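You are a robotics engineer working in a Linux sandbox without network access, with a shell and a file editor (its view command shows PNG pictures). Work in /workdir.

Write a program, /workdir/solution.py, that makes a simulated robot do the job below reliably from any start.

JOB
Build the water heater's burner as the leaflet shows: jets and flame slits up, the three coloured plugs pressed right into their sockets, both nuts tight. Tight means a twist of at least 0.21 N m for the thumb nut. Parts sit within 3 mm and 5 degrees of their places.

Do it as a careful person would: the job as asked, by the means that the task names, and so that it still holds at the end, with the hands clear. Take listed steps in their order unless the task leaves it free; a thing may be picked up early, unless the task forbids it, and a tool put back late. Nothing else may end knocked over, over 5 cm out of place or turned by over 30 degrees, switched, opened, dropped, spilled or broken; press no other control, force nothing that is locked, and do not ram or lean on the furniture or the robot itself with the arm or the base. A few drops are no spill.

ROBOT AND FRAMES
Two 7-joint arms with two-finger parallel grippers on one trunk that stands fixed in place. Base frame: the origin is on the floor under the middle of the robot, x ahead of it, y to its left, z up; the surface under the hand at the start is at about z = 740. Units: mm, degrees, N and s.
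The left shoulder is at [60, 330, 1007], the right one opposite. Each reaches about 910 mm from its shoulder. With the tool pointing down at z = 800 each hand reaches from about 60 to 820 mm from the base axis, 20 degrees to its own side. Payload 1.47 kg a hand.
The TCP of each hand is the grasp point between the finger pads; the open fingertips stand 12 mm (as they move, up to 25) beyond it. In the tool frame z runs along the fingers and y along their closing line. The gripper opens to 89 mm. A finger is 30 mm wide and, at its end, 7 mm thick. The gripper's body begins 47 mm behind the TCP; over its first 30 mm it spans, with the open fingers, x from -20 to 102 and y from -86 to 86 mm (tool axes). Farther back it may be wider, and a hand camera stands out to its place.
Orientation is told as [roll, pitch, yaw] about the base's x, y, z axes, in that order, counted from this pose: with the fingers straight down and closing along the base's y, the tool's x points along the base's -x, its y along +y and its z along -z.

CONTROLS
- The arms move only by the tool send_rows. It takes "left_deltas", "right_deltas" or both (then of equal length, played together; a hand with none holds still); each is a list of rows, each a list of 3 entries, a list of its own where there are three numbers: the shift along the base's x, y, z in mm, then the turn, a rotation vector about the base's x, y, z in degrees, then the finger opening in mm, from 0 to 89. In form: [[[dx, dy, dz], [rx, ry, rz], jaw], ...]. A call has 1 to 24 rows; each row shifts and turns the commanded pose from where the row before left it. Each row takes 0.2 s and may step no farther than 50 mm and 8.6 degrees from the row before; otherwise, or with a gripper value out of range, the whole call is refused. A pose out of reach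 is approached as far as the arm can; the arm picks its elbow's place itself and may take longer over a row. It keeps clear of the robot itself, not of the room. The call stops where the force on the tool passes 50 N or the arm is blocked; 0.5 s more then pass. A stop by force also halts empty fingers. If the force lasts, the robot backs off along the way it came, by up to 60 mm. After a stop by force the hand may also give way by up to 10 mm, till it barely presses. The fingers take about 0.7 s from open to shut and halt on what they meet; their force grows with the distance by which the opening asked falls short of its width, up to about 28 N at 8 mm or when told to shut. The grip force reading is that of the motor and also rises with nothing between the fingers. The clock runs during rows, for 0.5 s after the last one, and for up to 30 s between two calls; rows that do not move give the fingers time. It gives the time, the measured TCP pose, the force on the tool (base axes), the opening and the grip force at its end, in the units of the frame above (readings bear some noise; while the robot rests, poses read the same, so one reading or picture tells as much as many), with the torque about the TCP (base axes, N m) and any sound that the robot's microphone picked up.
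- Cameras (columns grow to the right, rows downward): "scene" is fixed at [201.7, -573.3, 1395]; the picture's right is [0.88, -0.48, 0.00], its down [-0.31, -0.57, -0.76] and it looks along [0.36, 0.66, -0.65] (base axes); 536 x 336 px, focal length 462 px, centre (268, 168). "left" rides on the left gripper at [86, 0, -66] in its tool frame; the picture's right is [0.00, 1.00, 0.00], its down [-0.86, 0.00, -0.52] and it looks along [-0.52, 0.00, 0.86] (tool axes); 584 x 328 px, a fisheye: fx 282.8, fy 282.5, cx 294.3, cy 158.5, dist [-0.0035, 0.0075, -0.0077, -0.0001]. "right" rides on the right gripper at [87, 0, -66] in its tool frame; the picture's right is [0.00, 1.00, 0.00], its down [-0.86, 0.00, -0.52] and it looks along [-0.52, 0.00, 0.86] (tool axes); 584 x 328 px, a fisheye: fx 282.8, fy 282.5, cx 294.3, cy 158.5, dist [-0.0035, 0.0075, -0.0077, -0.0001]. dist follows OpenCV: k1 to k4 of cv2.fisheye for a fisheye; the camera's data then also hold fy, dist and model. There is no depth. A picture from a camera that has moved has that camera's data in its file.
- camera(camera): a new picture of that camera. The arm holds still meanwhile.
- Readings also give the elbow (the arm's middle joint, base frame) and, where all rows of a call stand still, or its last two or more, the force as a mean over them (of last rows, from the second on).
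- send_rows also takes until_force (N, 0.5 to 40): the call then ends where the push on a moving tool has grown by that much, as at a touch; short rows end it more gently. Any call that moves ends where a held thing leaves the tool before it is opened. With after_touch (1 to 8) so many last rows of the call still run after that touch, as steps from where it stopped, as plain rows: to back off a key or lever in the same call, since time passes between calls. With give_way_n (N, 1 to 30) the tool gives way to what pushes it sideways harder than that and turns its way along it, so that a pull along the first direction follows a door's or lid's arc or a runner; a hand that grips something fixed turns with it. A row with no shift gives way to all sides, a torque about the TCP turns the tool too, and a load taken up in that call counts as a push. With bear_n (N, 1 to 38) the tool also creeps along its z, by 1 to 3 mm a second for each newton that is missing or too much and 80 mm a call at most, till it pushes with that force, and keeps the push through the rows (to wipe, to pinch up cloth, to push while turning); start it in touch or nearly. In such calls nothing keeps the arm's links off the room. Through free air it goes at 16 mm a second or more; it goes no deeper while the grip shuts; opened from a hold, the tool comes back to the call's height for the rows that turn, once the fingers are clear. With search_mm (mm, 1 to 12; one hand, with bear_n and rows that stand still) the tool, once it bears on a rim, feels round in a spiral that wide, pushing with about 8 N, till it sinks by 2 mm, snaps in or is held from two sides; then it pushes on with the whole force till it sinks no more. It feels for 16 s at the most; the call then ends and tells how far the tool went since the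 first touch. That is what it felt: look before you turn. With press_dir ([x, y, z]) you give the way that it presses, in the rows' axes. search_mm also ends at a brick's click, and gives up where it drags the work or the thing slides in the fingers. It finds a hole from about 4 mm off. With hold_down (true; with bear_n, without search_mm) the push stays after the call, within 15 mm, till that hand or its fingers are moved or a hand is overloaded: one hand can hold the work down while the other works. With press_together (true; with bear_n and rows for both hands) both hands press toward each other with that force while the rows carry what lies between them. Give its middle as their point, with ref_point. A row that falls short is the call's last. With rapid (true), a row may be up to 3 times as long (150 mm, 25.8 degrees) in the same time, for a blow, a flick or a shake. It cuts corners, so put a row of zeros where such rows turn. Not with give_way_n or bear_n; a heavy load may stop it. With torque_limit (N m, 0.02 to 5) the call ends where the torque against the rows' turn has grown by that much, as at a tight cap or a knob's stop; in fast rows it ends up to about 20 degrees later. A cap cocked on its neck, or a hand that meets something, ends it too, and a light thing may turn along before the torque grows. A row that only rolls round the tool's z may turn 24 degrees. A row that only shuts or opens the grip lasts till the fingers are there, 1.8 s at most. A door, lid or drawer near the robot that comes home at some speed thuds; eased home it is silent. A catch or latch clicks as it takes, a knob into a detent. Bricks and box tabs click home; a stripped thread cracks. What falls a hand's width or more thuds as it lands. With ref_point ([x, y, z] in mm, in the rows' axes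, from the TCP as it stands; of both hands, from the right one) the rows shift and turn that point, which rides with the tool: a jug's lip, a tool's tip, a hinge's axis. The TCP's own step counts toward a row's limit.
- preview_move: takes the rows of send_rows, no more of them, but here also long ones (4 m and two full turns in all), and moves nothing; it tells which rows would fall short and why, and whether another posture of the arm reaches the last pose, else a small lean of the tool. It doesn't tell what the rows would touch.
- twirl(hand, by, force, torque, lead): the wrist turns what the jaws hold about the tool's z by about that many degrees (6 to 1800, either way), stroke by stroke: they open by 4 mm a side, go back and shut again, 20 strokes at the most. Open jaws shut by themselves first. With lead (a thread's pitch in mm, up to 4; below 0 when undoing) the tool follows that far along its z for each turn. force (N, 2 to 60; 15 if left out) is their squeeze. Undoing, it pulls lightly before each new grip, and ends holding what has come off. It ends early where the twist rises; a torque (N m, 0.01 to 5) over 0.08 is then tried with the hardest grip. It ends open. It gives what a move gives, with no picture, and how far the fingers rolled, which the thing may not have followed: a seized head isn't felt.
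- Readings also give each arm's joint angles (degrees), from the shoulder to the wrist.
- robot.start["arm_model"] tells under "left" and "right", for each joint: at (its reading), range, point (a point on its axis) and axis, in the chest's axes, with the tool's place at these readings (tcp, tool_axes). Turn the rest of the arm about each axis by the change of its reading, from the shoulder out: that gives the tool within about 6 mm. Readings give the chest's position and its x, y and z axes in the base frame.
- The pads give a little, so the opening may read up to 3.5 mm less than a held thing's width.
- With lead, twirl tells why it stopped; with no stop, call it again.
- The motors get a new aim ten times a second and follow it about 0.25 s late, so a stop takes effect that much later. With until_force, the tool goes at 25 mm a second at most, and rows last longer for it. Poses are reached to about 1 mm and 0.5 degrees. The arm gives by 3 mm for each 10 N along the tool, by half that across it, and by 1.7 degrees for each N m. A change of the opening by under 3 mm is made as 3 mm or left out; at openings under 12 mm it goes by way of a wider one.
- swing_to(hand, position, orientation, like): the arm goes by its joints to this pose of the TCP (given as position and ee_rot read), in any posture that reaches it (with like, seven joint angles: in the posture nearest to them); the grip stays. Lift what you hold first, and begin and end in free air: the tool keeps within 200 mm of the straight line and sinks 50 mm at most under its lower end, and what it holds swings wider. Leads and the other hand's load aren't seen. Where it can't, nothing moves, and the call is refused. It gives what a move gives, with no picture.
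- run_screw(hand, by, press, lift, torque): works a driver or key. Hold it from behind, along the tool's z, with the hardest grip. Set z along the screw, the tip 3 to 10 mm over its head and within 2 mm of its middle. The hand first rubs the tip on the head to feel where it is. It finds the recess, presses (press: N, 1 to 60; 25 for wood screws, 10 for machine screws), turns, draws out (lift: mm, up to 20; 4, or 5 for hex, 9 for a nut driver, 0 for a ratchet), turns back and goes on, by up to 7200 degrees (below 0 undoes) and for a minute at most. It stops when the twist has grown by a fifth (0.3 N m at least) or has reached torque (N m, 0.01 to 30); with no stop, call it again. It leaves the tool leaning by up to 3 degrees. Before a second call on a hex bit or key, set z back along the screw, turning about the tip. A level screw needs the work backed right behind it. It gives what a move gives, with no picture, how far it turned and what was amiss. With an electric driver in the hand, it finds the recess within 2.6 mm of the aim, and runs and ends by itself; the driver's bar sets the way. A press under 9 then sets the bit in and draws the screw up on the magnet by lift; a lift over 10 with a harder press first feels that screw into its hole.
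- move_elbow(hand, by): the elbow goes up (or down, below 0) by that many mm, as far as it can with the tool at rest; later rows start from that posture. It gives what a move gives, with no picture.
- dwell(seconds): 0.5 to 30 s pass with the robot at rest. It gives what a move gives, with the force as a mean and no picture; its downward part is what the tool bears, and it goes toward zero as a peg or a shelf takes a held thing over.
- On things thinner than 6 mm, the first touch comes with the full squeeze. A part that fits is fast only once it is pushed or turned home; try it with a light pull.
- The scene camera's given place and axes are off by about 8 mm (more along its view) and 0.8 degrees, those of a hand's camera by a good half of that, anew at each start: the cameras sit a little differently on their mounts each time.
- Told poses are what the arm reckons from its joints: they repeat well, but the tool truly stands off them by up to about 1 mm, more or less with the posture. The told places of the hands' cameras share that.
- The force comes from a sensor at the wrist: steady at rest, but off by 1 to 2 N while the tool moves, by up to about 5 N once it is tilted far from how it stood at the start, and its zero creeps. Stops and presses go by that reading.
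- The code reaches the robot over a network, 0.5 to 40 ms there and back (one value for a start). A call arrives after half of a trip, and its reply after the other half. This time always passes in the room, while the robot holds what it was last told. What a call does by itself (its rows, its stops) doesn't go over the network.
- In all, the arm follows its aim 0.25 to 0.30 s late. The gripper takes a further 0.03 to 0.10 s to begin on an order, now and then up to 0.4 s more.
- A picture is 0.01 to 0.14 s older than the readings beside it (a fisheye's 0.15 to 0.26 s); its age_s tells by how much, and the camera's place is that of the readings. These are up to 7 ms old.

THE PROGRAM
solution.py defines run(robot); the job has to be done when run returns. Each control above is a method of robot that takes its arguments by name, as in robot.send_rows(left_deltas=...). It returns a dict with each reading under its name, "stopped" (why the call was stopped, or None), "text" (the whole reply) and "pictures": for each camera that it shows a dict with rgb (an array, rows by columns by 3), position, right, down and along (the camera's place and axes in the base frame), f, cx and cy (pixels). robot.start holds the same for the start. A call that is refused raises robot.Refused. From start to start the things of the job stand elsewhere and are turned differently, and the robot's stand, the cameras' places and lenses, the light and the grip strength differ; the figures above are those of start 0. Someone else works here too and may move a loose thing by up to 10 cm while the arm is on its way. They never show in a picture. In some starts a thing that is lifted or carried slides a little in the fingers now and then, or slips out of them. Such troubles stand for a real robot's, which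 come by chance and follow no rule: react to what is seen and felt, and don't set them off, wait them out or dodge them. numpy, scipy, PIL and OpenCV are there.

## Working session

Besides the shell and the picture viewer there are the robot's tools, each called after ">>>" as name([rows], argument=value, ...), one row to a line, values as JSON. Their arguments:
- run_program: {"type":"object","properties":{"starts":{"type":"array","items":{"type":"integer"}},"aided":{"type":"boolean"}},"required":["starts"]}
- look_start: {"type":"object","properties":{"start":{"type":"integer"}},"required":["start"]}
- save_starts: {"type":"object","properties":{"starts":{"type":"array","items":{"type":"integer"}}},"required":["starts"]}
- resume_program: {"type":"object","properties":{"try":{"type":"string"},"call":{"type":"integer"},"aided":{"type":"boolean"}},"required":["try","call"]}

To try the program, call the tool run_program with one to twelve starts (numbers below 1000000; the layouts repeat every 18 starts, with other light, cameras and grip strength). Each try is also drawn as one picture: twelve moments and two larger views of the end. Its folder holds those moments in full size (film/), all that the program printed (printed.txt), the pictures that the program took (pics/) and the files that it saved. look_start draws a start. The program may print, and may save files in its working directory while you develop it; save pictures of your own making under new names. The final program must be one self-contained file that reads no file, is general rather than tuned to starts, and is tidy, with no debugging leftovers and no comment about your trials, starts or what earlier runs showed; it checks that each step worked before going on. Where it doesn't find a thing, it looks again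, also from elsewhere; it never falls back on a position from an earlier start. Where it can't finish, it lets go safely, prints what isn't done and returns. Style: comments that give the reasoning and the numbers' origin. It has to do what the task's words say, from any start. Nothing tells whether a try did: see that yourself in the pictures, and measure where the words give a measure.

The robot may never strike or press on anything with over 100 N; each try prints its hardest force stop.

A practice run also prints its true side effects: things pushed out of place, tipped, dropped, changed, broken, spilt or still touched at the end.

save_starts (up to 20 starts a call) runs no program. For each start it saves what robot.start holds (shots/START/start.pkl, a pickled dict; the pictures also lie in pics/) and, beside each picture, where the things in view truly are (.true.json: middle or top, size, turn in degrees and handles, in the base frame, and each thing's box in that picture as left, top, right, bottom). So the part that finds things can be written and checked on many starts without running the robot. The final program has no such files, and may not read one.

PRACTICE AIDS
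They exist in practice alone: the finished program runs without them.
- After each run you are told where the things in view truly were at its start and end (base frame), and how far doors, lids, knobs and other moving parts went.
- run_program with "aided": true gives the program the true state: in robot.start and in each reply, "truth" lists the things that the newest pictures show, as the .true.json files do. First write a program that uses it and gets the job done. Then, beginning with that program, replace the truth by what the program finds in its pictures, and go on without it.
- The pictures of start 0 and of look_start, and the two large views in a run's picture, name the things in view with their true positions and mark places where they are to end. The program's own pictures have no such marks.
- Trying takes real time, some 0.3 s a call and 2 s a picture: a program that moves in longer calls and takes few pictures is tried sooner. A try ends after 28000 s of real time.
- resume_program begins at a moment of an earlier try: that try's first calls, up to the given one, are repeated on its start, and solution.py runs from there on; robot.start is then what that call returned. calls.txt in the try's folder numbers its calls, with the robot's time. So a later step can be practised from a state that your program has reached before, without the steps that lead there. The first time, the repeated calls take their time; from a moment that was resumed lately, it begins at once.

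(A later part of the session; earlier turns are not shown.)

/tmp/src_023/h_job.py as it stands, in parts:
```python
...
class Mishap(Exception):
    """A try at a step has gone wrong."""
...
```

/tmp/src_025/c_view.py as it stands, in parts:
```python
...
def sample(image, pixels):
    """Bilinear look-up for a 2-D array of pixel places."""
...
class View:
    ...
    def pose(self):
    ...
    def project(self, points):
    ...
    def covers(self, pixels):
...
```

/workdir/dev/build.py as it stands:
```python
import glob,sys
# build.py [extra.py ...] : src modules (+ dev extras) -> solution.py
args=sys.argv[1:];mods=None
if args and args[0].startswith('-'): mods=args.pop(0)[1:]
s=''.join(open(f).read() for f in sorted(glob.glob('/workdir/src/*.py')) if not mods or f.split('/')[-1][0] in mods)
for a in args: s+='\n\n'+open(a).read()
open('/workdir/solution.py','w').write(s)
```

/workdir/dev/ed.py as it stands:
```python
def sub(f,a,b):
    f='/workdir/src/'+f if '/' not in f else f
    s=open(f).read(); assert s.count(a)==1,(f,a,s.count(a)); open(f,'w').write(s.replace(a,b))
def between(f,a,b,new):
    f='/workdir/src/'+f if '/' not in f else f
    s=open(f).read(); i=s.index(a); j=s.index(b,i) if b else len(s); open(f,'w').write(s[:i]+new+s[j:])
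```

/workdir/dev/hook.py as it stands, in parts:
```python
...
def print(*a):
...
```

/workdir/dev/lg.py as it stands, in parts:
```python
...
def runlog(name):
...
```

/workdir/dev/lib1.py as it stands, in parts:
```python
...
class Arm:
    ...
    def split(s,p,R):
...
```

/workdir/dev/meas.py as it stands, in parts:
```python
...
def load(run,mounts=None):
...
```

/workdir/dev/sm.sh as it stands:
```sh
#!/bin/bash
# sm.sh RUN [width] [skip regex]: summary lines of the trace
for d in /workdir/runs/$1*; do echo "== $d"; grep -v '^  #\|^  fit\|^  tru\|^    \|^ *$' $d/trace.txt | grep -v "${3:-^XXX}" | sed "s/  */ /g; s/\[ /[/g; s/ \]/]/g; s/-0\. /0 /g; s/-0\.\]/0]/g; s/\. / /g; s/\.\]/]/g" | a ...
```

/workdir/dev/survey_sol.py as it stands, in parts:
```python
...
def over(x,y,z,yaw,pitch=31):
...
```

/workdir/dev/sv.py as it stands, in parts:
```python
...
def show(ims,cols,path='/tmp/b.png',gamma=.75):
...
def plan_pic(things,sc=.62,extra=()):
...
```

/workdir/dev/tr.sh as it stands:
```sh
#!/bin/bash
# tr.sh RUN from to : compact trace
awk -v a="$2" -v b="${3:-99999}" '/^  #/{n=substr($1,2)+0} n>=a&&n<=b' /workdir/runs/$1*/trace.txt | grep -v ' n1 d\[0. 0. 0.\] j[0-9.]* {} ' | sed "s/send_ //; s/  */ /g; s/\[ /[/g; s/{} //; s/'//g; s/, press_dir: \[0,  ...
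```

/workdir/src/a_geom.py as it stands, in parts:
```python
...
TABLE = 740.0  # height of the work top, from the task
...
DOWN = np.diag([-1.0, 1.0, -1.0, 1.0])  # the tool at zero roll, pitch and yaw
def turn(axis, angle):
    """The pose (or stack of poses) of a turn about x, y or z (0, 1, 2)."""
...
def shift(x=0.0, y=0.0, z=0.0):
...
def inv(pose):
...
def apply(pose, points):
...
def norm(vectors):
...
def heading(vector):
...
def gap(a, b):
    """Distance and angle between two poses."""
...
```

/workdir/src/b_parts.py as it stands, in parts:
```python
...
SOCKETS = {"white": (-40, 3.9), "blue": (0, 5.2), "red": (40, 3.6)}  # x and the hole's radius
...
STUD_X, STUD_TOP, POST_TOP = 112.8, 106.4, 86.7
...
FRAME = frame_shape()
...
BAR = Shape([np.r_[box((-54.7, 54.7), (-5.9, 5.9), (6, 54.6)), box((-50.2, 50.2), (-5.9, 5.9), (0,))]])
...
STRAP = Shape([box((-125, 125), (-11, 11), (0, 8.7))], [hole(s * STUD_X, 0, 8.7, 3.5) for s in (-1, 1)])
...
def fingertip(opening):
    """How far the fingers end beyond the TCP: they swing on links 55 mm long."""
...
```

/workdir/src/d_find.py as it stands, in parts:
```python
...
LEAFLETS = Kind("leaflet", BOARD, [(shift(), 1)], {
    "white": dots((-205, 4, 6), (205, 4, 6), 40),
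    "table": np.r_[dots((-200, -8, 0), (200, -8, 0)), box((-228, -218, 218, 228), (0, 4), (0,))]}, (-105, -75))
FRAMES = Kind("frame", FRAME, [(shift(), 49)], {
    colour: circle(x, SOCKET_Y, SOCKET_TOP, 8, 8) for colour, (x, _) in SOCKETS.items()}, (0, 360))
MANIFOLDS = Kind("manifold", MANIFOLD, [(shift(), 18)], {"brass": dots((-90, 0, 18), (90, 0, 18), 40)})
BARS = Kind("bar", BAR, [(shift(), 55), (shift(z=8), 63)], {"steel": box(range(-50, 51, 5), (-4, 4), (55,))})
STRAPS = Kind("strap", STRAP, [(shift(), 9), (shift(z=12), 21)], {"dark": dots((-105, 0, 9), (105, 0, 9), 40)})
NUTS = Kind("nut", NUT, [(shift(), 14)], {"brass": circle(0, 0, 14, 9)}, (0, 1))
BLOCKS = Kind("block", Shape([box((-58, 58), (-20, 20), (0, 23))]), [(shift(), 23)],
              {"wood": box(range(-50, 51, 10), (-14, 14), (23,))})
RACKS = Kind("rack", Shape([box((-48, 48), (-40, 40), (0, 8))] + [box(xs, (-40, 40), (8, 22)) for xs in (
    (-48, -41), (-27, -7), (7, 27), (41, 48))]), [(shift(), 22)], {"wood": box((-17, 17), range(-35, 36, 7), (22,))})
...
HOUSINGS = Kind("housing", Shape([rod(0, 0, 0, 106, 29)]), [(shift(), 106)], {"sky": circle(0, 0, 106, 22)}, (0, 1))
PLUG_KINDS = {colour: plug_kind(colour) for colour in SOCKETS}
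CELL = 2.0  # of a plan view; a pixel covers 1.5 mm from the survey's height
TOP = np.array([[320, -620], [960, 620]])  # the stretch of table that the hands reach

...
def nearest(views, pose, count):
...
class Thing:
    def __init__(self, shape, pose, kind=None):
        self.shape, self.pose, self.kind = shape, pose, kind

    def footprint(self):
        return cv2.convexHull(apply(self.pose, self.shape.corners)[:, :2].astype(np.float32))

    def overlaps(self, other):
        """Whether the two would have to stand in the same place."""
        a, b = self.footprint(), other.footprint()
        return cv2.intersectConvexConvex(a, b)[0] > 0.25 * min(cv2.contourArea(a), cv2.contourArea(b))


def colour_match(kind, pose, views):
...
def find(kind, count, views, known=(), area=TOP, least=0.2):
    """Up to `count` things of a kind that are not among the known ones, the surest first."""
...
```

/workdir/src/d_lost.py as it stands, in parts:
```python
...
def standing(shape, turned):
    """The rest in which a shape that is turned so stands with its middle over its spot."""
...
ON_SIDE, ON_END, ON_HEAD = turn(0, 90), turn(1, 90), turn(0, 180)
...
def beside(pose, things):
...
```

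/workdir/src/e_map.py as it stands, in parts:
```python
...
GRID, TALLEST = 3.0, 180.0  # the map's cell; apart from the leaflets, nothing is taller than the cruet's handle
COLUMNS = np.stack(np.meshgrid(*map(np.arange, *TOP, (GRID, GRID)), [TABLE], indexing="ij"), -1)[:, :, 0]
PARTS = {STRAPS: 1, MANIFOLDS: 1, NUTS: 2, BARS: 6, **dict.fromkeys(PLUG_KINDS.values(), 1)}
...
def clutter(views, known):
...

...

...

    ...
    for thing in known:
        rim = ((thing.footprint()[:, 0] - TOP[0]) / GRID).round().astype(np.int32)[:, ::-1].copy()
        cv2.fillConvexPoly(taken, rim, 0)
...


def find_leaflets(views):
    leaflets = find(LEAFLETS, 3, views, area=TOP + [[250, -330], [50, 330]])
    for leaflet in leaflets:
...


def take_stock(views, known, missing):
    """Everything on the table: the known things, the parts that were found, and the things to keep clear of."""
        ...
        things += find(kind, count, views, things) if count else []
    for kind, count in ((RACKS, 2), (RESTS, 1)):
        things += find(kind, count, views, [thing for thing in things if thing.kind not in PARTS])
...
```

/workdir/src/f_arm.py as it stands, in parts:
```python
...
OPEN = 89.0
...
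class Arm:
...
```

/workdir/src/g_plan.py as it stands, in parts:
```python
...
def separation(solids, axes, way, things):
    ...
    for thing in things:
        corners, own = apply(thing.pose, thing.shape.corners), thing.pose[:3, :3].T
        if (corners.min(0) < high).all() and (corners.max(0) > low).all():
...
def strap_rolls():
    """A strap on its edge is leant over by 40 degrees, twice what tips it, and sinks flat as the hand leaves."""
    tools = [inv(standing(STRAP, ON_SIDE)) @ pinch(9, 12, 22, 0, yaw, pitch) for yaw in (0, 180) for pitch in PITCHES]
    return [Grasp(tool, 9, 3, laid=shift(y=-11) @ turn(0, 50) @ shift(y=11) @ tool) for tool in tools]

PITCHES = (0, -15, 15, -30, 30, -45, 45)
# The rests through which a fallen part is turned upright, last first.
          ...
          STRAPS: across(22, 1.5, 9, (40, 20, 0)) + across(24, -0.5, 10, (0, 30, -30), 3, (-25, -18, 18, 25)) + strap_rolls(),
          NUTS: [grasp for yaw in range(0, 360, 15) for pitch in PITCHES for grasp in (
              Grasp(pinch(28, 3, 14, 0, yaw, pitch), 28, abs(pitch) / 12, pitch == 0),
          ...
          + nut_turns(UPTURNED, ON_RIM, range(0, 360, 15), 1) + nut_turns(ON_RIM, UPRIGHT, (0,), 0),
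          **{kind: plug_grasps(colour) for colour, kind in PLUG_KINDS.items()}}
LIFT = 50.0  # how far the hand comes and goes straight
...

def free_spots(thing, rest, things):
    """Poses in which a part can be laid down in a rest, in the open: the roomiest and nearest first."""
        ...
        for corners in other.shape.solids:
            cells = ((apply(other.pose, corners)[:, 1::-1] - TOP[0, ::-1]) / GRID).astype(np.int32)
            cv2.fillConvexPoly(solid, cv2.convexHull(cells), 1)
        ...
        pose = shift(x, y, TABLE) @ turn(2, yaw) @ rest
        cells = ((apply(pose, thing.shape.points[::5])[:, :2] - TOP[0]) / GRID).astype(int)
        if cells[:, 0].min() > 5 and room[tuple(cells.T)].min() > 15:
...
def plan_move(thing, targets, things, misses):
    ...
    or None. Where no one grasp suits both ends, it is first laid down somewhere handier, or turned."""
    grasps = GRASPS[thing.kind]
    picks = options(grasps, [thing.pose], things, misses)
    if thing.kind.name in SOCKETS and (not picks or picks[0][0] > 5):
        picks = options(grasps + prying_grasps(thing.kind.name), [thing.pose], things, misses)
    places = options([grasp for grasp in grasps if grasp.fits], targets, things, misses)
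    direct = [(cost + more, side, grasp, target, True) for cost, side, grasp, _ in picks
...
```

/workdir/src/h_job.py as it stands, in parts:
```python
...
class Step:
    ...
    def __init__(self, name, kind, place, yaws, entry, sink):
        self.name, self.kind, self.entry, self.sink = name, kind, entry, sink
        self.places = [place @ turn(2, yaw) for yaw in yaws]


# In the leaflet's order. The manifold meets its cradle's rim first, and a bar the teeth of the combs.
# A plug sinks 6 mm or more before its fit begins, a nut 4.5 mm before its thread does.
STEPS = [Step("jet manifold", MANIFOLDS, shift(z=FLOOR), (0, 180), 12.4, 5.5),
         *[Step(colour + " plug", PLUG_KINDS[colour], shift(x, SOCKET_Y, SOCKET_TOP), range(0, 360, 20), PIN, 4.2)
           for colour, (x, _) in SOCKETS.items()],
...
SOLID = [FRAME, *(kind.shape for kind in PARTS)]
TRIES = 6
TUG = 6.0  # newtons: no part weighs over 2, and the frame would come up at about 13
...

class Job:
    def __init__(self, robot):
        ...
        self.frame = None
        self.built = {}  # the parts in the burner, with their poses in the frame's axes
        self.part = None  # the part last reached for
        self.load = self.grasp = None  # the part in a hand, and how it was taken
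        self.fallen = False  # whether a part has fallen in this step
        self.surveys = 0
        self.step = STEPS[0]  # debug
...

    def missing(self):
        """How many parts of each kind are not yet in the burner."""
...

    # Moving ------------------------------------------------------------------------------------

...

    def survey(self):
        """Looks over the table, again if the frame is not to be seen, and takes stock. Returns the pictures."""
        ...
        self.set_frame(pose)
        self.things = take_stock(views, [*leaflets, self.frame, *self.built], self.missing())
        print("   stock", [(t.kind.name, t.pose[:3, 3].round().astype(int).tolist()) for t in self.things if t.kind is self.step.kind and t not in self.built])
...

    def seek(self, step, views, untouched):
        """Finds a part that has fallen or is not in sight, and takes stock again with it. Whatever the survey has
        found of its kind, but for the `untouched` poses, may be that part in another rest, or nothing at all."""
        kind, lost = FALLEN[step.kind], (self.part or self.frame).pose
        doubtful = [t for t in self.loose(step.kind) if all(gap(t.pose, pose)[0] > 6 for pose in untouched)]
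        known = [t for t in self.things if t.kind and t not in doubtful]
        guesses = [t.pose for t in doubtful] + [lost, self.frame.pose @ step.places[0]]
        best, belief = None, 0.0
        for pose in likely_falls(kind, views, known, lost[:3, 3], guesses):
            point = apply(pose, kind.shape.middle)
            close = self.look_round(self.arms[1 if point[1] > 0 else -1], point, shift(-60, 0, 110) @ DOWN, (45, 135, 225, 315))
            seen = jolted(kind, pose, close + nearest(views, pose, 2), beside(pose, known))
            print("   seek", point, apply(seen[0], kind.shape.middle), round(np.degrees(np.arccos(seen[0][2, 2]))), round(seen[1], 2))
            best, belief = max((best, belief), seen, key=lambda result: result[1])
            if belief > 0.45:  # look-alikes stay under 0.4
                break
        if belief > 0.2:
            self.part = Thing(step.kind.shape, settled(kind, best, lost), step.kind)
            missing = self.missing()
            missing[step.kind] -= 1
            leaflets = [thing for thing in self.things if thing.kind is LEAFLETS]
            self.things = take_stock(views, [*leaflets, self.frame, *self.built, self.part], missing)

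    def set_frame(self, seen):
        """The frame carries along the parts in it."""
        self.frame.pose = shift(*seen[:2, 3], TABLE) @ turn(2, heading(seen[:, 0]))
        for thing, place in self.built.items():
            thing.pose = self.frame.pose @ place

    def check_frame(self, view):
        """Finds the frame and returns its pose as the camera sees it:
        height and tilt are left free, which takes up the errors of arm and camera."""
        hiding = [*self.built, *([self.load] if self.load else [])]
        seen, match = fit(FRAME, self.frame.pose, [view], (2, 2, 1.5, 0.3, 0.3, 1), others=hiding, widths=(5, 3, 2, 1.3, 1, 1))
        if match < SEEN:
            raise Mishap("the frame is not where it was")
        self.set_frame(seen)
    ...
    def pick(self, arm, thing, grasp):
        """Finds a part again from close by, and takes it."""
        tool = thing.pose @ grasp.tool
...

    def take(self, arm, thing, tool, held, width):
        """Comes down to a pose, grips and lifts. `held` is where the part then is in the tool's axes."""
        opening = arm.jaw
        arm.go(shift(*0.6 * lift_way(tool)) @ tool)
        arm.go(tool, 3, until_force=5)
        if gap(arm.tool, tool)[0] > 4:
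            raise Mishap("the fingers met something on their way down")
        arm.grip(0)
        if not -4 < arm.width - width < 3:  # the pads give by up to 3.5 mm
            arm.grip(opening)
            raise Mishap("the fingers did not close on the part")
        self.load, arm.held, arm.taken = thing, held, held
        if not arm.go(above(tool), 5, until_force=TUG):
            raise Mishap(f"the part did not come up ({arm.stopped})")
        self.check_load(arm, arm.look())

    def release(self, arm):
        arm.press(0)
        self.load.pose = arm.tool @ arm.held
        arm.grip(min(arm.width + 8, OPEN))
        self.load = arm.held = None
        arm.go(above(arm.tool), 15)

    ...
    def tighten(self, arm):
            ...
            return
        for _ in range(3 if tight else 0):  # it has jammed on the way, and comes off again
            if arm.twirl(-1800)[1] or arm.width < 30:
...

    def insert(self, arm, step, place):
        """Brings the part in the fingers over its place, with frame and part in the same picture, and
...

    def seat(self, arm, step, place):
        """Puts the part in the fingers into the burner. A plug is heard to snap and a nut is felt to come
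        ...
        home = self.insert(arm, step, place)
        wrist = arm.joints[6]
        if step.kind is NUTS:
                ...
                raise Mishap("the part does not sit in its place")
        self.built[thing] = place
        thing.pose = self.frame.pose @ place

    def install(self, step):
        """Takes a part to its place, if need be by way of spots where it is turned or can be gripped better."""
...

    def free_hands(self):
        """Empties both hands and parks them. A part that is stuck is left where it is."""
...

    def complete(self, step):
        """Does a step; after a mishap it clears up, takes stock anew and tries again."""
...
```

```bash
cd /workdir && export OPENBLAS_NUM_THREADS=1 && cat > dev/state.py <<'E'
exec(open('/workdir/dev/lg.py').read().split("if __name__")[0])
import re
def state(run,n_end,nbuilt):
    V=runlog(run);far=[V[n] for n in sorted(V) if n<=n_end][-18:]
    F=[p for n in sorted(V) if n<=n_end for who,nm,p0,p,m in V[n].fits if nm=='frame'][-1];F=shift(*F[:2,3],TABLE)@turn(2,heading(F[:,0]))
    known=find_leaflets(far)+[Thing(FRAME,F,FRAMES)]+[Thing(s.kind.shape,F@s.places[0],s.kind) for s in STEPS[:nbuilt]]
    return V,far,F,known
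E
cat > /tmp/t.py <<'E'
exec(open('/workdir/dev/state.py').read())
V,far,F,known=state('028_start7',555,9)
p=shift(552,334,740)@turn(2,-124+90)@standing(BAR,ON_SIDE)
p,b=jolted(FALLEN[BARS],p,[V[n] for n in sorted(V) if 555<n<=569],known);p=settled(FALLEN[BARS],p,p);print(b,p)
th=Thing(BAR,p,BARS);things=take_stock(far,known+[th],{STRAPS:1,NUTS:2});oth=[t for t in things if t is not th]
pickle.dump([(t.kind and t.kind.name,t.shape.solids,t.pose) for t in things],open('/tmp/st7.pkl','wb'))
for g in GRASPS[BARS]:
    if g.width>20:
        T=p@g.tool;r=[clearance(T,s,g.opening,oth,lift_way(T))[0] for s in (1,-1)]
        if max(r)>-6: print(g.stage,round(norm(lean_and_yaw(T)[0])),np.round(r,1),end='; ')
show([plan_pic(things),cv2.resize(V[[n for n in sorted(V) if n>555][0]].rgb,(806,471))],1,gamma=1)
E
python3 /tmp/t.py
```

```text
0.5050614574660504 [[ -0.88  -0.     0.48 539.24]
 [  0.48  -0.     0.88 310.25]
 [  0.     1.     0.   745.9 ]
 [  0.     0.     0.     1.  ]]
2 0 [-5.2 -inf]; 2 0 [-5.2 -inf]; 2 0 [-5.2 -inf]; 2 0 [-5.2 -inf]; 2 0 [-5.2 -inf]; 2 20 [-3.1 -inf]; 1 45 [-3.1 -inf]; 1 50 [-3.1 -inf]; 2 0 [-5.2 -inf]; 2 20 [-3.1 -inf]; 1 40 [-3.1 -inf]; 
```

View /tmp/b.png

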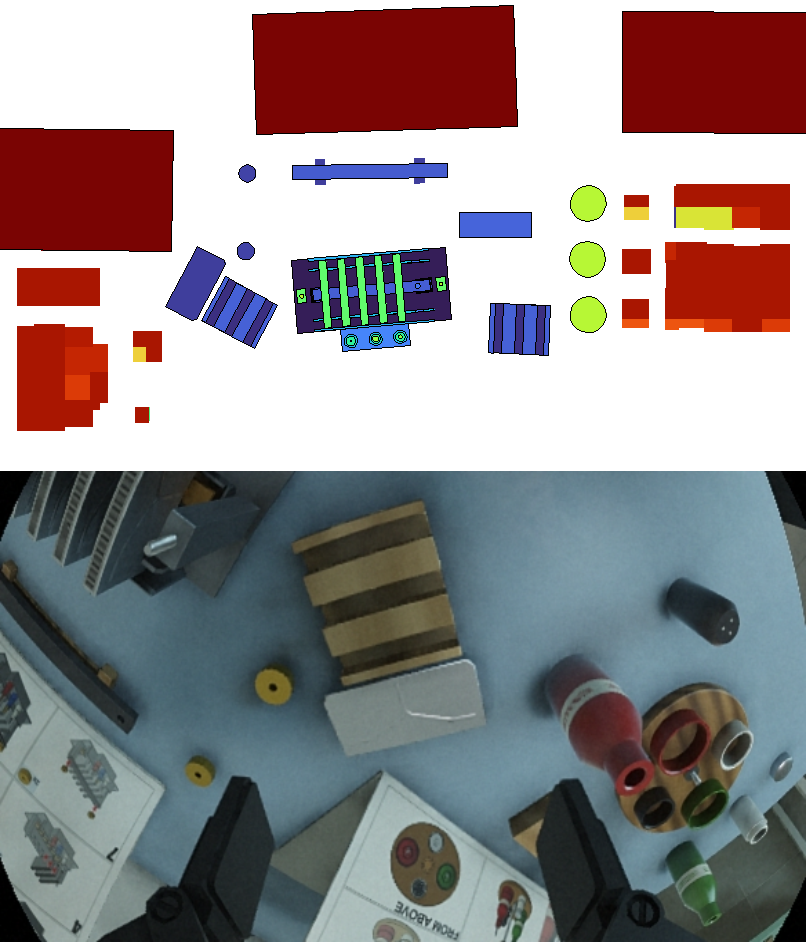

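```bash
cd /workdir && dev/tr.sh 028_start10 1024 1051 210 | grep -v "^ *tru\|fit "; echo; dev/sm.sh 028_start15 1100 "held\|touch\|confirm\|survey" | grep "^red plug" | cut -c1-300; n=$(awk '/^  #/{n=substr($1,2)+0} /red plug: the fingers did not/{print n}' runs/028_start15/trace.txt); dev/tr.sh 028_start15 $((n-26)) $n 210 | grep -v "^ *tru\|fit "
```

```text
 #1024 l n3 d[0. 0. 0.] j0.0 -> p[695.6 197.7 768. ] F[1. -0.3 -0.3] T[0.01, 0.15, -0.01] w27.9 
 #1025 l n11 d[0.3 -0.8 50.1] j0.0 {until_force: 6.0} -> p[695.8 196.3 819.2] F[0.7 -0.5 -0.6] T[0.04, 0.09, -0.01] w27.9 
 #1028 l n3 d[0. 0. 0.] j0.0 -> p[695.8 196.4 818.7] F[0.7 -0.5 -0.4] T[0.05, 0.08, -0.01] w27.9 
 held [0.5 0.1 0.8] 0.67 v1027
 #1029 l n24 d[-180.3 -115.8 31.3] j0.0 -> p[516.5 81.3 850.1] F[1. -0.3 -0.4] T[0.03, 0.14, 0.0] w27.5 q[-33 46 74 111 -50 64 8]
 #1030 l n17 d[-126.5 -81.3 -32. ] j0.0 -> p[389.9 -0.4 818.5] F[0.3 -0.1 -0.6] T[-0.02, 0.03, -0.01] w27.5 q[-28 61 85 122 -66 71 -76]
 #1033 l n3 d[0. 0. 0.] j0.0 -> p[390. 0.4 818.1] F[0.8 -0.5 -0.4] T[0.05, 0.1, -0.01] w27.5 
 held [0.5 -0.1 0.9] 0.71 v1032
 #1034 l n12 d[-0.5 -0.5 -44.8] j0.0 {until_force: 5} -> p[390.1 0.2 773.2] F[1.1 -0.4 -0.8] T[0.03, 0.15, -0.01] w27.5 
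 #1035 l n6 d[-0.6 -0.3 -8.9] j0.0 {until_force: 3} -> p[390.6 0.5 768.1] F[0.6 -0.5 0.1] T[0.02, 0.09, 0.0] w27.5 the force on the tool changed by as much as was asked; the commanded pose n
 #1036 l n3 d[0. 0. 0.] j0.0 -> p[390.7 0.5 768.1] F[0.8 -0.2 0. ] T[0.01, 0.11, -0.01] w27.5 
 #1037 l n3 d[0. 0. 0.] j35.5 -> p[390.7 0.5 768.1] F[0.7 -0.1 -0.2] T[-0.01, 0.07, 0.0] w35.9 
 #1038 l n4 d[0.1 -0.3 50. ] j35.5 -> p[390.1 0.1 818.2] F[1. -0.3 -0.1] T[0.01, 0.13, -0.01] w35.9 
 plan R 28 0 True 0 v1032
 #1039 l n24 d[-84.4 398.6 223.5] j35.5 -> p[304.6 397.9 1041.1] F[0.4 -0.6 -0.5] T[0.07, 0.05, 0.01] w35.9 q[-126 67 142 138 -35 101 21]
 #1040 l n7 d[-24.6 122.1 58.9] j35.5 -> p[280. 519.8 1099.2] F[1.1 -0.6 -0.3] T[0.06, 0.14, -0.01] w35.9 
 #1041 l swing n0 d j {hand: left, position: [280.0, 520.0, 1100.0], orientation: [0.0, 0.0, -140.0], like: [-40.81508387488159, -35, 0, 127, 0, 89, 0]} -> p[279.3 520.4 1099.5] F[0.7 -0.1 -0.3] T[0.0, 0.09, -0
 #1042 r n14 d[96.2 467.2 -237.2] j51.0 -> p[375.6 -51.4 863.4] F[-0.7 1.3 -0.3] T[-0.15, -0.1, 0.01] w50.8 
 #1045 r n3 d[13.4 51.8 -45.9] j51.0 -> p[390. -0.4 817.6] F[-0.7 0.9 -0.9] T[-0.11, -0.1, 0.01] w50.8 
 pick [2.2 2.2 0. ] 0.1 0.66 v1047
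 #1048 r n1 d[2.2 2.6 -19.6] j51.0 -> p[392.2 2. 797.9] F[-0.5 1.4 -0.2] T[-0.18, -0.06, 0.01] w50.8 
 #1049 r n10 d[-0. 0.2 -29.8] j51.0 {until_force: 5} -> p[391.9 2.3 768.1] F[-0.7 1.4 -0.5] T[-0.18, -0.09, 0.01] w50.8 
 #1050 r n3 d[0. 0. 0.] j0.0 -> p[391.9 2.2 768.1] F[-0.8 1.3 -0.5] T[-0.17, -0.11, 0.01] w0.0 
 #1051 r n3 d[0. 0. 0.] j51.0 -> p[391.9 2.2 768.1] F[-0.8 1.4 -0.6] T[-0.18, -0.11, 0.01] w51.2 
thumb nut 2: the fingers did not close on the part

red plug | plan L 15.0 0 True 40 v410 | pick [0.5 0.8 0] 0.8 0.5 v452
red plug: the fingers did not close on the part | stock [('red', [446, -285, 748])] v513 | plan R 15.0 0 False 35 v513 | pick [-1.4 1 0] 0.5 0.47 v521 | plan L 15.0 0 True 50 v531 | pick [0 0.1 0] 4.2 0.23 v546
 #430 l n4 d[-0.3 0.1 -0.8] j0.0 -> p[486.3 29.9 817.1] F[-2.4 0.3 10.1] T[0.28, -0.11, -0.07] w14.8 
 #431 l n4 d[-0.2 0.2 -0.8] j0.0 -> p[486.3 29.8 816.7] F[-2.8 0.7 11.3] T[0.32, -0.12, -0.05] w14.8 
 #432 l n4 d[-0. 0.9 -2.7] j0.0 -> p[486.2 30.3 813. ] F[-1.3 -2.1 8.3] T[0.21, -0.15, -0.12] w14.8 
 heard: snap
 #433 l n4 d[0.3 0.4 -3.4] j0.0 -> p[486.3 30.2 812.8] F[-3.6 -0.5 14.9] T[0.36, -0.13, -0.07] w14.8 
 #434 l n4 d[-0.3 0.2 -1.6] j0.0 -> p[486.6 30.1 812. ] F[-4.6 0.1 16.8] T[0.44, -0.15, -0.07] w14.8 
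 #435 l n4 d[-0.5 0.2 -1. ] j0.0 -> p[486.3 30.4 811.4] F[-2.7 -1.4 16.3] T[0.4, -0.15, -0.08] w14.8 
 #436 l n4 d[-0.2 -0.1 -1.1] j0.0 -> p[486.3 30.5 811.3] F[-3.3 -0.8 18.2] T[0.44, -0.14, -0.08] w14.8 
 #437 l n4 d[-0.4 -0.1 -0.6] j0.0 -> p[486.3 30.4 811.3] F[-4.1 -0.2 20.5] T[0.48, -0.11, -0.06] w14.8 
 #438 l n4 d[-0.6 -0.2 0. ] j0.0 -> p[486.3 30.4 811.2] F[-3.2 0.4 20.4] T[0.49, -0.15, -0.09] w14.8 
 #439 l n4 d[-1.1 -1.8 6.2] j0.0 -> p[486.1 30.6 811.4] F[3.7 -1.8 5.8] T[0.18, -0.24, -0.22] w14.8 
 #440 l n4 d[0.6 -1. 2. ] j0.0 -> p[486.2 30.7 811.4] F[3.5 -1.6 2.6] T[0.11, -0.23, -0.22] w14.8 
 #441 l n4 d[0.7 -0.7 1.1] j0.0 -> p[486.2 30.6 811.4] F[2.6 -1. 1.5] T[0.11, -0.21, -0.21] w14.8 
 #442 l n4 d[0.6 -0.4 0.7] j0.0 -> p[486.3 30.6 811.4] F[1. 0.4 2.3] T[0.11, -0.19, -0.18] w14.8 
 #443 l n4 d[0.3 -0.2 0.9] j0.0 -> p[486.3 30.6 811.4] F[1.8 -0.1 0.6] T[0.1, -0.2, -0.17] w14.8 
 #444 l n4 d[0.5 -0.2 0.4] j0.0 -> p[486.4 30.6 811.4] F[1.4 1.4 -0.4] T[0.08, -0.19, -0.15] w14.8 
 #445 l n3 d[0. 0. 0.] j22.8 -> p[485.8 29.6 810.8] F[-1.1 0.3 -0.7] T[0.05, -0.13, -0.12] w22.7 
 #446 l n4 d[-0.4 0.1 50. ] j22.8 -> p[485.1 30.2 861.3] F[-0.8 0.3 -0.8] T[0.05, -0.11, -0.1] w22.7 
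 
red plug
 plan L 15.0 0 True 40 v410
 #447 l n16 d[-134.6 -206.9 3.9] j23.0 -> p[350.6 -176.3 865. ] F[-0.2 0.9 0.3] T[-0.08, -0.01, 0.03] w22.7 q[3 42 53 102 8 48 -94]
 #450 l n3 d[36.7 -41.5 -44.5] j23.0 -> p[387. -218.1 820.4] F[0. 0.8 0.6] T[-0.05, 0.0, 0.01] w22.7 
 pick [0.5 0.8 0. ] 0.8 0.5 v452
 #453 l n1 d[0.8 1.3 -19.4] j23.0 -> p[387.9 -216.7 800.4] F[0.3 1. 0.2] T[-0.09, 0.06, 0.01] w22.7 
 #454 l n11 d[0.3 -0.1 -30.2] j23.0 {until_force: 5} -> p[387.8 -216.3 770.1] F[0.1 0.9 0.3] T[-0.07, 0.01, 0.02] w22.7 
 #455 l n3 d[0. 0. 0.] j0.0 -> p[388.1 -216.5 770.3] F[0.2 0.8 0.3] T[-0.07, 0.04, 0.0] w0.0 
 #456 l n3 d[0. 0. 0.] j23.0 -> p[388. -216.5 770.3] F[0.2 0.8 0.2] T[-0.08, 0.04, 0.01] w22.7 
red plug: the fingers did not close on the part
```

```bash
cd /workdir && export OPENBLAS_NUM_THREADS=1 && cat > /tmp/t.py <<'E'
exec(open('/workdir/dev/state.py').read())
V,far,F,known=state('028_start12',517,2)
A=np.array([[140,-700],[1000,700]])
k=PLUG_KINDS['blue'];f=find(k,1,far,known,A);print([t.pose[:3,3] for t in f])
if f:
    th=f[0];things=take_stock(far,known+[th],{STRAPS:1,NUTS:2,BARS:6,PLUG_KINDS['red']:1})
    pl=plan_move(th,[F@p for p in STEPS[2].places],[t for t in things if t is not th],[]);print(pl and (pl[0],pl[1].width,pl[3]))
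g=np.stack(np.meshgrid(np.arange(1000,40,-2.),np.arange(800,-800,-2.),[TABLE],indexing='ij'),-1)[:,:,0]
im=np.zeros(g.shape);w=np.zeros(g.shape[:2])+1e-6
for v in far:
    px=v.project(g);ww=v.covers(px)*np.exp(-(norm(g[...,:2]-v.pose[:2,3])/90)**2)*1e6+v.covers(px)*1e-3
    im+=sample(v.rgb,px)*ww[...,None];w+=ww
im=(im/w[...,None]).astype(np.uint8)
for x in (200,320): cv2.line(im,(0,(1000-x)//2),(30,(1000-x)//2),(255,0,0))
show([im],1)
E
python3 /tmp/t.py
```

```text
[array([229.62,  48.72, 747.5 ])]
(-1, 15.0, False)
```

View /tmp/b.png

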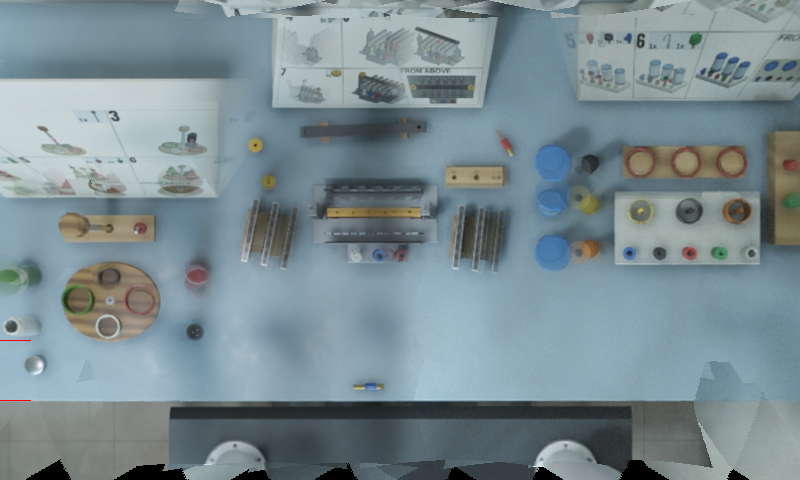

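```bash
cd /workdir && cp -r src /tmp/src_028 && cat > /tmp/e.py <<'E'
exec(open('dev/ed.py').read())
sub('d_find.py','TOP = np.array([[320, -620], [960, 620]])  # the stretch of table that the hands reach','TOP = np.array([[210, -620], [960, 620]])  # the stretch of table that the hands reach, from its near edge')
sub('d_find.py','''        self.shape, self.pose, self.kind = shape, pose, kind
''','''        self.shape, self.pose, self.kind = shape, pose, kind
        self.handled = False  # once a part has been gripped or has fallen, it may lie any way up

    @property
    def middle(self):
        return apply(self.pose, self.shape.middle)

    @property
    def corners(self):
        return apply(self.pose, self.shape.corners)
''')
sub('d_find.py','cv2.convexHull(apply(self.pose, self.shape.corners)[:, :2]','cv2.convexHull(self.corners[:, :2]')
sub('e_map.py','''COLUMNS = np.stack(np.meshgrid(*map(np.arange, *TOP, (GRID, GRID))''','''MAPPED = TOP + [[110, 0], [0, 0]]  # nearer the table's edge the cameras look past things at the floor
COLUMNS = np.stack(np.meshgrid(*map(np.arange, *MAPPED, (GRID, GRID))''')
sub('e_map.py','[:, 0] - TOP[0])','[:, 0] - MAPPED[0])')
sub('e_map.py','area=TOP + [[250','area=MAPPED + [[250')
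between('e_map.py','def take_stock(','    for kind, count in ((RACKS','''def take_stock(views, known, unseen=()):
    """Everything on the table: the known things, the parts that were found, and the things to keep clear of.
    No look-alike is taken for a part that is known to be `unseen`."""
    things = list(known)
    for kind, count in [(HOUSINGS, 3), *PARTS.items(), (BLOCKS, 1)]:
        count -= sum(thing.kind is kind for thing in [*known, *unseen])
        things += find(kind, count, views, things) if count > 0 else []
''')
G='g_plan.py'
sub(G,'- TOP[0, ::-1])','- MAPPED[0, ::-1])');sub(G,'[:, :2] - TOP[0])','[:, :2] - MAPPED[0])')
sub(G,'corners, own = apply(thing.pose, thing.shape.corners), thing.pose[:3, :3].T','corners, own = thing.corners, thing.pose[:3, :3].T')
between(G,'    tools = [inv(standing(STRAP','PITCHES = (','''    tools = [(along, inv(standing(STRAP, ON_SIDE)) @ pinch(9, 12, 22, along, yaw, pitch))
             for along in (0, -45, 45, -85, 85) for yaw in (0, 180) for pitch in PITCHES]
    return [Grasp(tool, 9, 3 + abs(along) / 20, laid=shift(y=-11) @ turn(0, 50) @ shift(y=11) @ tool) for along, tool in tools]


def nut_grasps():
    """Only a straight and centred grasp can turn a nut on its stud; the others move it or turn it over."""
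    grasps = nut_turns(UPTURNED, ON_RIM, range(0, 360, 15), 1) + nut_turns(ON_RIM, UPRIGHT, (0,), 0)
    for pitch, along in itertools.product(PITCHES, (0, -7, 7)):
        cost = abs(pitch) / 12 + abs(along) / 4
        grasps.append(Grasp(inv(ON_RIM) @ pinch(28, 6, 22, 2 + along, 0, pitch), 28, cost, stage=1))
        for yaw in range(0, 360, 15):
            grasps += [Grasp(pinch(28, 3, 14, along, yaw, pitch), 28, cost, cost == 0),
                       Grasp(inv(UPTURNED) @ pinch(28, 1.2, 10, along, yaw, pitch), 28, cost, stage=2)]
    return grasps


''')
between(G,'          NUTS: [grasp for yaw','          **{kind: plug_grasps','          NUTS: nut_grasps(),\n')
sub(G,'''def free_spots(''','''def ways_to_take(thing, things, misses):
    """The options for taking a part from where it lies."""
    grasps = GRASPS[thing.kind]
    picks = options(grasps, [thing.pose], things, misses)
    if thing.kind.name in SOCKETS and (not picks or picks[0][0] > 5):
        return options(grasps + prying_grasps(thing.kind.name), [thing.pose], things, misses)
    return picks


def plan_drag(thing, things):
    """How to draw a part out of a tight place with the shut fingertips on top of it: (side, tool, way), or None."""

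    def room(offset, way):
        return separation((thing.corners + offset)[None], thing.pose[:3, :3].T, way, things)[0]

    still, top = np.zeros(3), thing.corners[:, 2].max() + fingertip(0)
    ways = [length * turn(2, angle)[:3, 0] for length in (15, 25, 40, 60, 85) for angle in range(0, 360, 15)]
    ways = [way for way in ways if room(still, way) > min(room(still, still), 0) - 1 and room(way, still) > room(still, still) + 4]
    for way in sorted(ways, key=lambda way: norm(way) / 15 - room(way, still))[:20]:
        tools = shift(*thing.middle[:2], top) @ turn(2, np.arange(0, 360, 15)) @ DOWN
        cost, side, tool = min(((sum(stance_cost(shift(*share * way) @ tool, side, 0, things) for share in (0, 0.5, 1)), side, tool)
                                for tool in tools for side in (1, -1)), key=lambda option: option[0])
        if cost < np.inf:
            return side, tool, way
    return None


def free_spots(''')
between(G,'''    grasps = GRASPS[thing.kind]
    picks = options(grasps, [thing.pose], things, misses)
    if thing.kind.name in SOCKETS and (not picks or picks[0][0] > 5):
        picks =''','    places = options(','''    grasps, picks = GRASPS[thing.kind], ways_to_take(thing, things, misses)
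''')
H='h_job.py'
sub(H,'''        self.places = [place @ turn(2, yaw) for yaw in yaws]
''','''        self.places = [place @ turn(2, yaw) for yaw in yaws]

    def holds(self, pose):
        """Whether a part at a pose in the frame's axes has found its way in."""
        off = apply(pose - self.places[0], self.kind.shape.middle)
        return norm(off[:2]) < 4 and off[2] < self.entry - self.sink and pose[2, 2] > 0.99
''')
sub(H,'TRIES = 6','TRIES = 8')
sub(H,'class Job:','''class Stuck(Mishap):
    """A part cannot be got at."""


class Job:''')
between(H,'        self.built = {}','        self.surveys = 0','''        self.built = {}  # the parts in the burner, with their poses in the frame's axes
        self.done = {}  # the steps that are done, with their parts
        self.part = None  # the part in work
        self.load = self.grasp = None  # the part in a hand, and how it was taken
''')
between(H,'    def missing(self)','    # Moving ---','''    def to_do(self):
        return [step for step in STEPS if step not in self.done]

    def in_burner(self, thing, margin=0):
        x, y, _ = apply(inv(self.frame.pose), thing.middle)
        return abs(x) < STUD_X + margin and abs(y) < 59 + margin

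''')
sub(H,'take_stock(views, [*leaflets, self.frame, *self.built], self.missing())','take_stock(views, [*leaflets, *self.kept()])')
sub(H,'''    def survey(self):''','''    def kept(self):
        """The things whose poses are better known than a survey would find them."""
        return [self.frame, *(thing for thing in self.things if thing.handled and thing is not self.part)]

    def survey(self):''')
between(H,'    def seek(','    def set_frame(','''    def seek(self, step, views, untouched):
        """Finds the part in work, wherever it has fallen, and takes stock again. Whatever the survey has
        found of its kind, but for the `untouched` poses, may be that part in another rest, or nothing at all."""
        kind, part = FALLEN[step.kind], self.part
        doubtful = [t for t in self.loose(step.kind) if all(gap(t.pose, pose)[0] > 6 for pose in untouched)]
        known = [t for t in self.things if t.kind and t not in doubtful]
        guesses = [t.pose for t in doubtful] + [part.pose, self.frame.pose @ step.places[0]]
        best, belief = None, 0.0
        for pose in likely_falls(kind, views, known, part.middle, guesses):
            point = apply(pose, kind.shape.middle)
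            close = self.look_round(self.arms[1 if point[1] > 0 else -1], point, shift(-60, 0, 110) @ DOWN, (45, 135, 225, 315))
            seen = jolted(kind, pose, close + nearest(views, pose, 2), beside(pose, known))
            print("   seek", point, apply(seen[0], kind.shape.middle), round(np.degrees(np.arccos(seen[0][2, 2]))), round(seen[1], 2))
            best, belief = max((best, belief), seen, key=lambda result: result[1])
            if belief > 0.45:  # a part in the open gets 0.4 to 0.7, one among others 0.3, and a look-alike less
                break
        known = [thing for thing in self.things if thing.kind is LEAFLETS] + self.kept()
        if belief > 0.25:
            part.pose = settled(kind, best, part.pose)
            self.things = take_stock(views, [*known, part])
        else:
            self.things = take_stock(views, known, [part])

    def look_again(self, step):
        """Takes stock after a mishap. A part that has been handled, or is missing, may lie any way up."""
        untouched = [thing.pose for thing in self.loose(step.kind) if thing is not self.part]
        views = self.survey()
        if not (self.part and self.part.handled):
            if sum(thing.kind is step.kind for thing in self.things) == PARTS[step.kind]:
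                self.part = None
                return
            self.part = Thing(step.kind.shape, (self.part or self.frame).pose, step.kind)
            self.part.handled = True
        self.seek(step, views, untouched)

''')
between(H,'    def take(self','    def release(','''    def take(self, arm, thing, tool, held, width):
        """Comes down to a pose and grips. `held` is where the part then is in the tool's axes."""
        opening = arm.jaw
        arm.go(shift(*0.6 * lift_way(tool)) @ tool)
        arm.go(tool, 3, until_force=5)
        if gap(arm.tool, tool)[0] > 4:
            raise Mishap("the fingers met something on their way down")
        arm.grip(0)
        if not -4 < arm.width - width < 3:  # the pads give by up to 3.5 mm
            arm.grip(opening)
            raise Mishap("the fingers did not close on the part")
        self.load, arm.held, arm.taken, thing.handled = thing, held, held, True

    def lift(self, arm):
        """Lifts the part in the fingers; a nut as high as the studs may have to be run off one first."""
        if self.load.kind is NUTS and self.load.pose[2, 3] > TABLE + POST_TOP:
            self.unscrew(arm)
        if not arm.go(above(arm.tool), 5, until_force=TUG):
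            raise Mishap(f"the part did not come up ({arm.stopped})")
        self.check_load(arm, arm.look())

''')
sub(H,'"""Finds a part again from close by, and takes it."""','"""Finds a part again from close by, and grips it."""')
between(H,'''        for _ in range(3 if tight else 0):''','    def insert(','''        if tight:  # it has jammed on the way
            self.unscrew(arm)
        arm.grip(0)
        raise Mishap("the nut did not run down its stud")

    def unscrew(self, arm):
        """Turns a nut back till it has come off; the twirl then ends with the fingers on it."""
        for _ in range(6):
            arm.twirl(-1800)
            if arm.width < 30:
                break
        arm.grip(0)

''')
between(H,'    def seat(','        wrist = arm.joints[6]','''    def seat(self, arm, step, place, home):
        """Makes fast a part that has found its way in. A plug is heard to snap and a nut is felt to come
        tight; the other parts just lie there, so they are looked at, and taken out again if they lie badly."""
        thing = self.load
''')
sub(H,'''        self.built[thing] = place
''','''        self.built[thing], self.done[step] = place, thing
''')
between(H,'    def install(','    def free_hands(','''    def choose(self, step):
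        """Chooses the part in work and returns its plan. No other goes in while one lies astray in the burner."""
        loose = sorted(self.loose(step.kind), key=lambda t: (t is not self.part, not t.handled, abs(t.pose[1, 3])))
        if not loose or self.part not in (None, loose[0]):
            raise Stuck("the part is not to be seen")
        targets = [self.frame.pose @ place for place in step.places]
        for self.part in loose:
            plan = plan_move(self.part, targets, self.around(self.part), self.misses)
            if plan:
                return plan
            if self.in_burner(self.part):
                break
        raise Stuck("there is no way to take the part")

    def install(self, step):
        """Takes a part to its place, if need be by way of spots where it is turned or can be gripped better."""
        for _ in range(5):
            side, grasp, pose, final = self.choose(step)
            thing, arm, place = self.part, self.arms[side], inv(self.frame.pose) @ pose
            print("   plan", "LR"[side < 0], grasp.width, grasp.stage, final, round(norm(lean_and_yaw(thing.pose @ grasp.tool)[0])))
            there = final and step.holds(inv(self.frame.pose) @ thing.pose)  # it has fallen into its place
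            if there and step.kind in (MANIFOLDS, BARS, STRAPS):
                thing.pose = shift(z=(pose - thing.pose)[2, 3]) @ thing.pose
            self.misses.append((side, thing.pose @ grasp.tool))  # till it has worked
            self.pick(arm, thing, grasp)
            arm.heard = ""
            if there:
                return self.seat(arm, step, place, shift(z=(pose - thing.pose)[2, 3]) @ arm.tool)
            self.lift(arm)
            self.misses[-1] = (side, pose @ grasp.laid)
            if final:
                return self.seat(arm, step, place, self.insert(arm, step, place))
            self.lay_down(arm, pose)
            self.misses.pop()
        raise Mishap("the part could not be laid handily")

    # Mishaps -----------------------------------------------------------------------------------

    def take_out(self):
        """Takes the part in work out of the burner and lays it on the table."""
        thing = self.part
        if thing not in self.things:
            raise Stuck("the part is not to be seen")
        if self.in_burner(thing, 10):
            picks = ways_to_take(thing, self.around(thing), self.misses)
            if not picks:
                raise Stuck("there is no way to take the part")
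            _, side, grasp, _ = picks[0]
            print("   out", thing.kind.name, "LR"[side < 0], grasp.width, grasp.stage, round(norm(lean_and_yaw(thing.pose @ grasp.tool)[0])))
            self.misses.append((side, thing.pose @ grasp.tool))
            self.pick(self.arms[side], thing, grasp)
            self.lift(self.arms[side])
            self.put_aside(self.arms[side])

    def drag(self, thing):
        """Draws a part into the open. The pads grip better than the table does, and 8 N is four times a part's weight."""
        plan = plan_drag(thing, self.around(thing))
        print("   drag", plan and plan[2])
        if plan:
            side, tool, way = plan
            arm = self.arms[side]
            arm.grip(0)
            self.travel(arm, above(tool), fresh=True)
            arm.go(shift(z=-8) @ tool, 3, until_force=3)
            if arm.stopped and arm.tool[2, 3] < tool[2, 3] + 8:
                arm.go(shift(*way) @ arm.tool, 4, bear_n=8, press_dir=[0, 0, -1])
                thing.pose, thing.handled = shift(*way) @ thing.pose, True
            arm.go(above(arm.tool), 15)
            self.park(arm)

    def make_room(self):
        """Helps a part that cannot be got at. If it is in the burner, or was lost within a hand's width of it,
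        whatever covers the floor there comes out, the manifold only when that was not enough."""
        part, seen = self.part, self.part in self.things
        covers = ([step for step in reversed(self.done) if step.kind in (NUTS, STRAPS, BARS)]
                  or [step for step in self.done if step.kind is MANIFOLDS])
        if covers and self.in_burner(part, 0 if seen else 100):
            for step in covers:
                cover = self.done.pop(step)
                del self.built[cover]
                with contextlib.suppress(Stuck):
                    self.complete(step, cover)
            self.part = part
        elif seen:
            with contextlib.suppress(Mishap):
                self.drag(part)

''')
between(H,'    def complete(',None,'''    def complete(self, step, cover=None):
        """Does a step, or undoes it by taking out its part, the `cover`. After a mishap it clears up, takes stock anew
        and tries again. A part that has had to be dug out waits on the table till its step is due again."""
        self.misses, self.part, stuck = [], cover, 0
        for tries_left in range(TRIES)[::-1]:
            self.step = step  # debug
            try:
                return self.take_out() if cover or step is not self.to_do()[0] else self.install(step)
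            except Mishap as mishap:
                print(f"{step.name}: {mishap}")
                stuck += isinstance(mishap, Stuck)
                if not tries_left or cover and stuck > 1:
                    raise
                cornered = isinstance(mishap, Stuck) and stuck > 1  # a second look has not helped
            self.free_hands()
            if cornered:
                self.make_room()
            self.look_again(step)

    def build(self):
        self.begin()
        for _ in range(4 * len(STEPS)):  # steps that were undone come again
            if self.to_do():
                print("   \\n" + self.to_do()[0].name)
                self.complete(self.to_do()[0])


def run(robot):
    job = Job(robot)
    try:
        job.build()
    except Mishap as mishap:
        print(f"Stopped: {mishap}.")
    try:
        job.free_hands()
    except Mishap as mishap:
        print(f"The hands are not clear: {mishap}.")
    print("Not done: " + ", ".join(step.name for step in job.to_do()) if job.to_do() else "The burner is built.")
''')
E
python3 /tmp/e.py && python3 dev/build.py && python3 -c "import solution"; grep -n "def free_hands" -A14 src/h_job.py
```

```text
552:    def free_hands(self):
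553-        """Empties both hands and parks them. A part that is stuck is left where it is."""
554-        for arm in self.arms.values():
555-            if self.still_holds(arm):
556-                arm.press(0)
557-                if arm.go(above(arm.tool), 5, until_force=TUG) or arm.stopped == "out of reach":
558-                    self.put_aside(arm)
559-                elif self.still_holds(arm):
560-                    self.release(arm)
561-            self.retreat(arm)
562-
563-    def complete(self, step, cover=None):
564-        """Does a step, or undoes it by taking out its part, the `cover`. After a mishap it clears up, takes stock anew
565-        and tries again. A part that has had to be dug out waits on the table till its step is due again."""
566-        self.misses, self.part, stuck = [], cover, 0
```

```bash
cd /workdir && cat > /tmp/e.py <<'E'
exec(open('dev/ed.py').read())
H='h_job.py'
between(H,'        loose = sorted(self.loose(step.kind), key=lambda t: (t is not self.part, not','    def install(','''        loose = sorted(self.loose(step.kind), key=lambda t: (t is not self.part, not self.in_burner(t), abs(t.pose[1, 3])))
        if not loose or self.part not in (None, loose[0]):
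            raise Stuck("the part is not to be seen")
        targets, self.part = [self.frame.pose @ place for place in step.places], loose[0]
        for thing in loose[:1] if self.in_burner(self.part) else loose:
            plan = plan_move(thing, targets, self.around(thing), self.misses)
            if plan:
                self.part = thing
                return plan
        raise Stuck("there is no way to take the part")

''')
between(H,'        for _ in range(6):\n            arm.twirl(-1800)','    def insert(','''        wrist = arm.joints[6]
        for _ in range(6):
            arm.twirl(-1800)
            if arm.width < 30:
                break
        arm.grip(0)
        if arm.go(shift(z=15) @ arm.tool, 3, until_force=TUG):
            arm.roll_to(wrist)

''')
E
python3 /tmp/e.py; sed -n 494,498p runs/028_start7/calls.txt | cut -c1-200; for s in 7 8 14 15; do awk -v s=$s '/^  #/{n=substr($1,2)+0} /DROP|^thumb nut 2$/{print s, n, $0}' runs/028_start$s/trace.txt; done
```

```text
494 816.1 s camera
495 817.3 s send_rows
496 818.4 s send_rows
497 819.8 s send_rows
498 820.9 s send_rows
7 497    DROP at [521. 294. 925.] v494
8 101    DROP at [597. -62. 910.] v98
8 645    DROP at [583. -90. 911.] v641
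8 799 thumb nut 2
14 134    DROP at [505. -31. 911.] v131
14 695    DROP at [570. -35. 877.] v692
14 1023 thumb nut 2
14 1046    DROP at [ 570. -162.  902.] v1043
15 220    DROP at [ 684. -115.  880.] v217
15 676    DROP at [570.  27. 936.] v673
15 956    DROP at [610.  55. 940.] v953
```

```bash
cd /workdir && export OPENBLAS_NUM_THREADS=1 && cat > dev/mk_resume.py <<'E'
# mk_resume.py RUN:call:nbuilt[:x,y,z] ... -> /tmp/x_resume.py (state of the job at these moments, for resume_program)
exec(open('/workdir/dev/state.py').read())
S={}
for a in sys.argv[1:]:
    run,call,nb,*lost=a.split(':');call=int(call);V=runlog(run)
    F=[p for n in sorted(V) if n<=call for who,nm,p0,p,m in V[n].fits if nm=='frame'][-1]
    t=float(open(glob.glob(f'/workdir/runs/{run}/calls.txt')[0]).read().split(f'\n{call} ')[1].split()[0])
    S[t]=dict(F=F.tolist(),nb=int(nb),lost=lost and [float(x) for x in lost[0].split(',')],cam={v.arm:(v.mount.tolist(),v.camera.table.tolist()) for v in V.values()})
open('/tmp/x_resume.py','w').write('_S = '+repr(S)+'''
_install = Job.install
def _begin(self):
    t = self.arms[1].robot.start['t']; s = _S[min(_S, key=lambda k: abs(k - t))]
    for arm in self.arms.values():
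        arm.camera.mount[:] = s['cam'][arm.name][0]; arm.camera.table = np.array(s['cam'][arm.name][1]); arm.grip(OPEN)
        arm.go(above(arm.tool))
    self.frame = Thing(FRAME, np.array(s['F']), FRAMES); self.set_frame(self.frame.pose); self.things = [self.frame]; self.surveys = 1
    for step in STEPS[:s['nb']]:
        th = Thing(step.kind.shape, self.frame.pose @ step.places[0], step.kind); th.handled = True
        self.built[th], self.done[step] = step.places[0], th; self.things.append(th)
    self.free_hands(); self.survey()
    if s['lost']:
        def once(self, step):
            Job.install = _install
            self.part = Thing(step.kind.shape, shift(*s['lost']), step.kind); self.part.handled = True
            raise Mishap('resumed')
        Job.install = once
Job.begin = _begin
''')
E
python3 dev/mk_resume.py 028_start7:497:9:521,294,880 028_start8:799:12:583,-90,890 028_start14:1046:12:570,-162,880 028_start15:956:10:610,55,915 && sed -i 's/^_P = .*/_P = dict(manifold=0, bar=0, strap=0, nut=0, white=0, blue=0, red=0)/; s/_D\[.rng.\] = np.*/_D["rng"] = np.random.default_rng(int(1000 * sum(robot.start["left_position"])) % 99991)/' dev/x_test.py && python3 dev/build.py dev/x_drops.py dev/x_test.py /tmp/x_resume.py dev/hook.py && python3 -c "import solution"
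```

```text
(no output)
```

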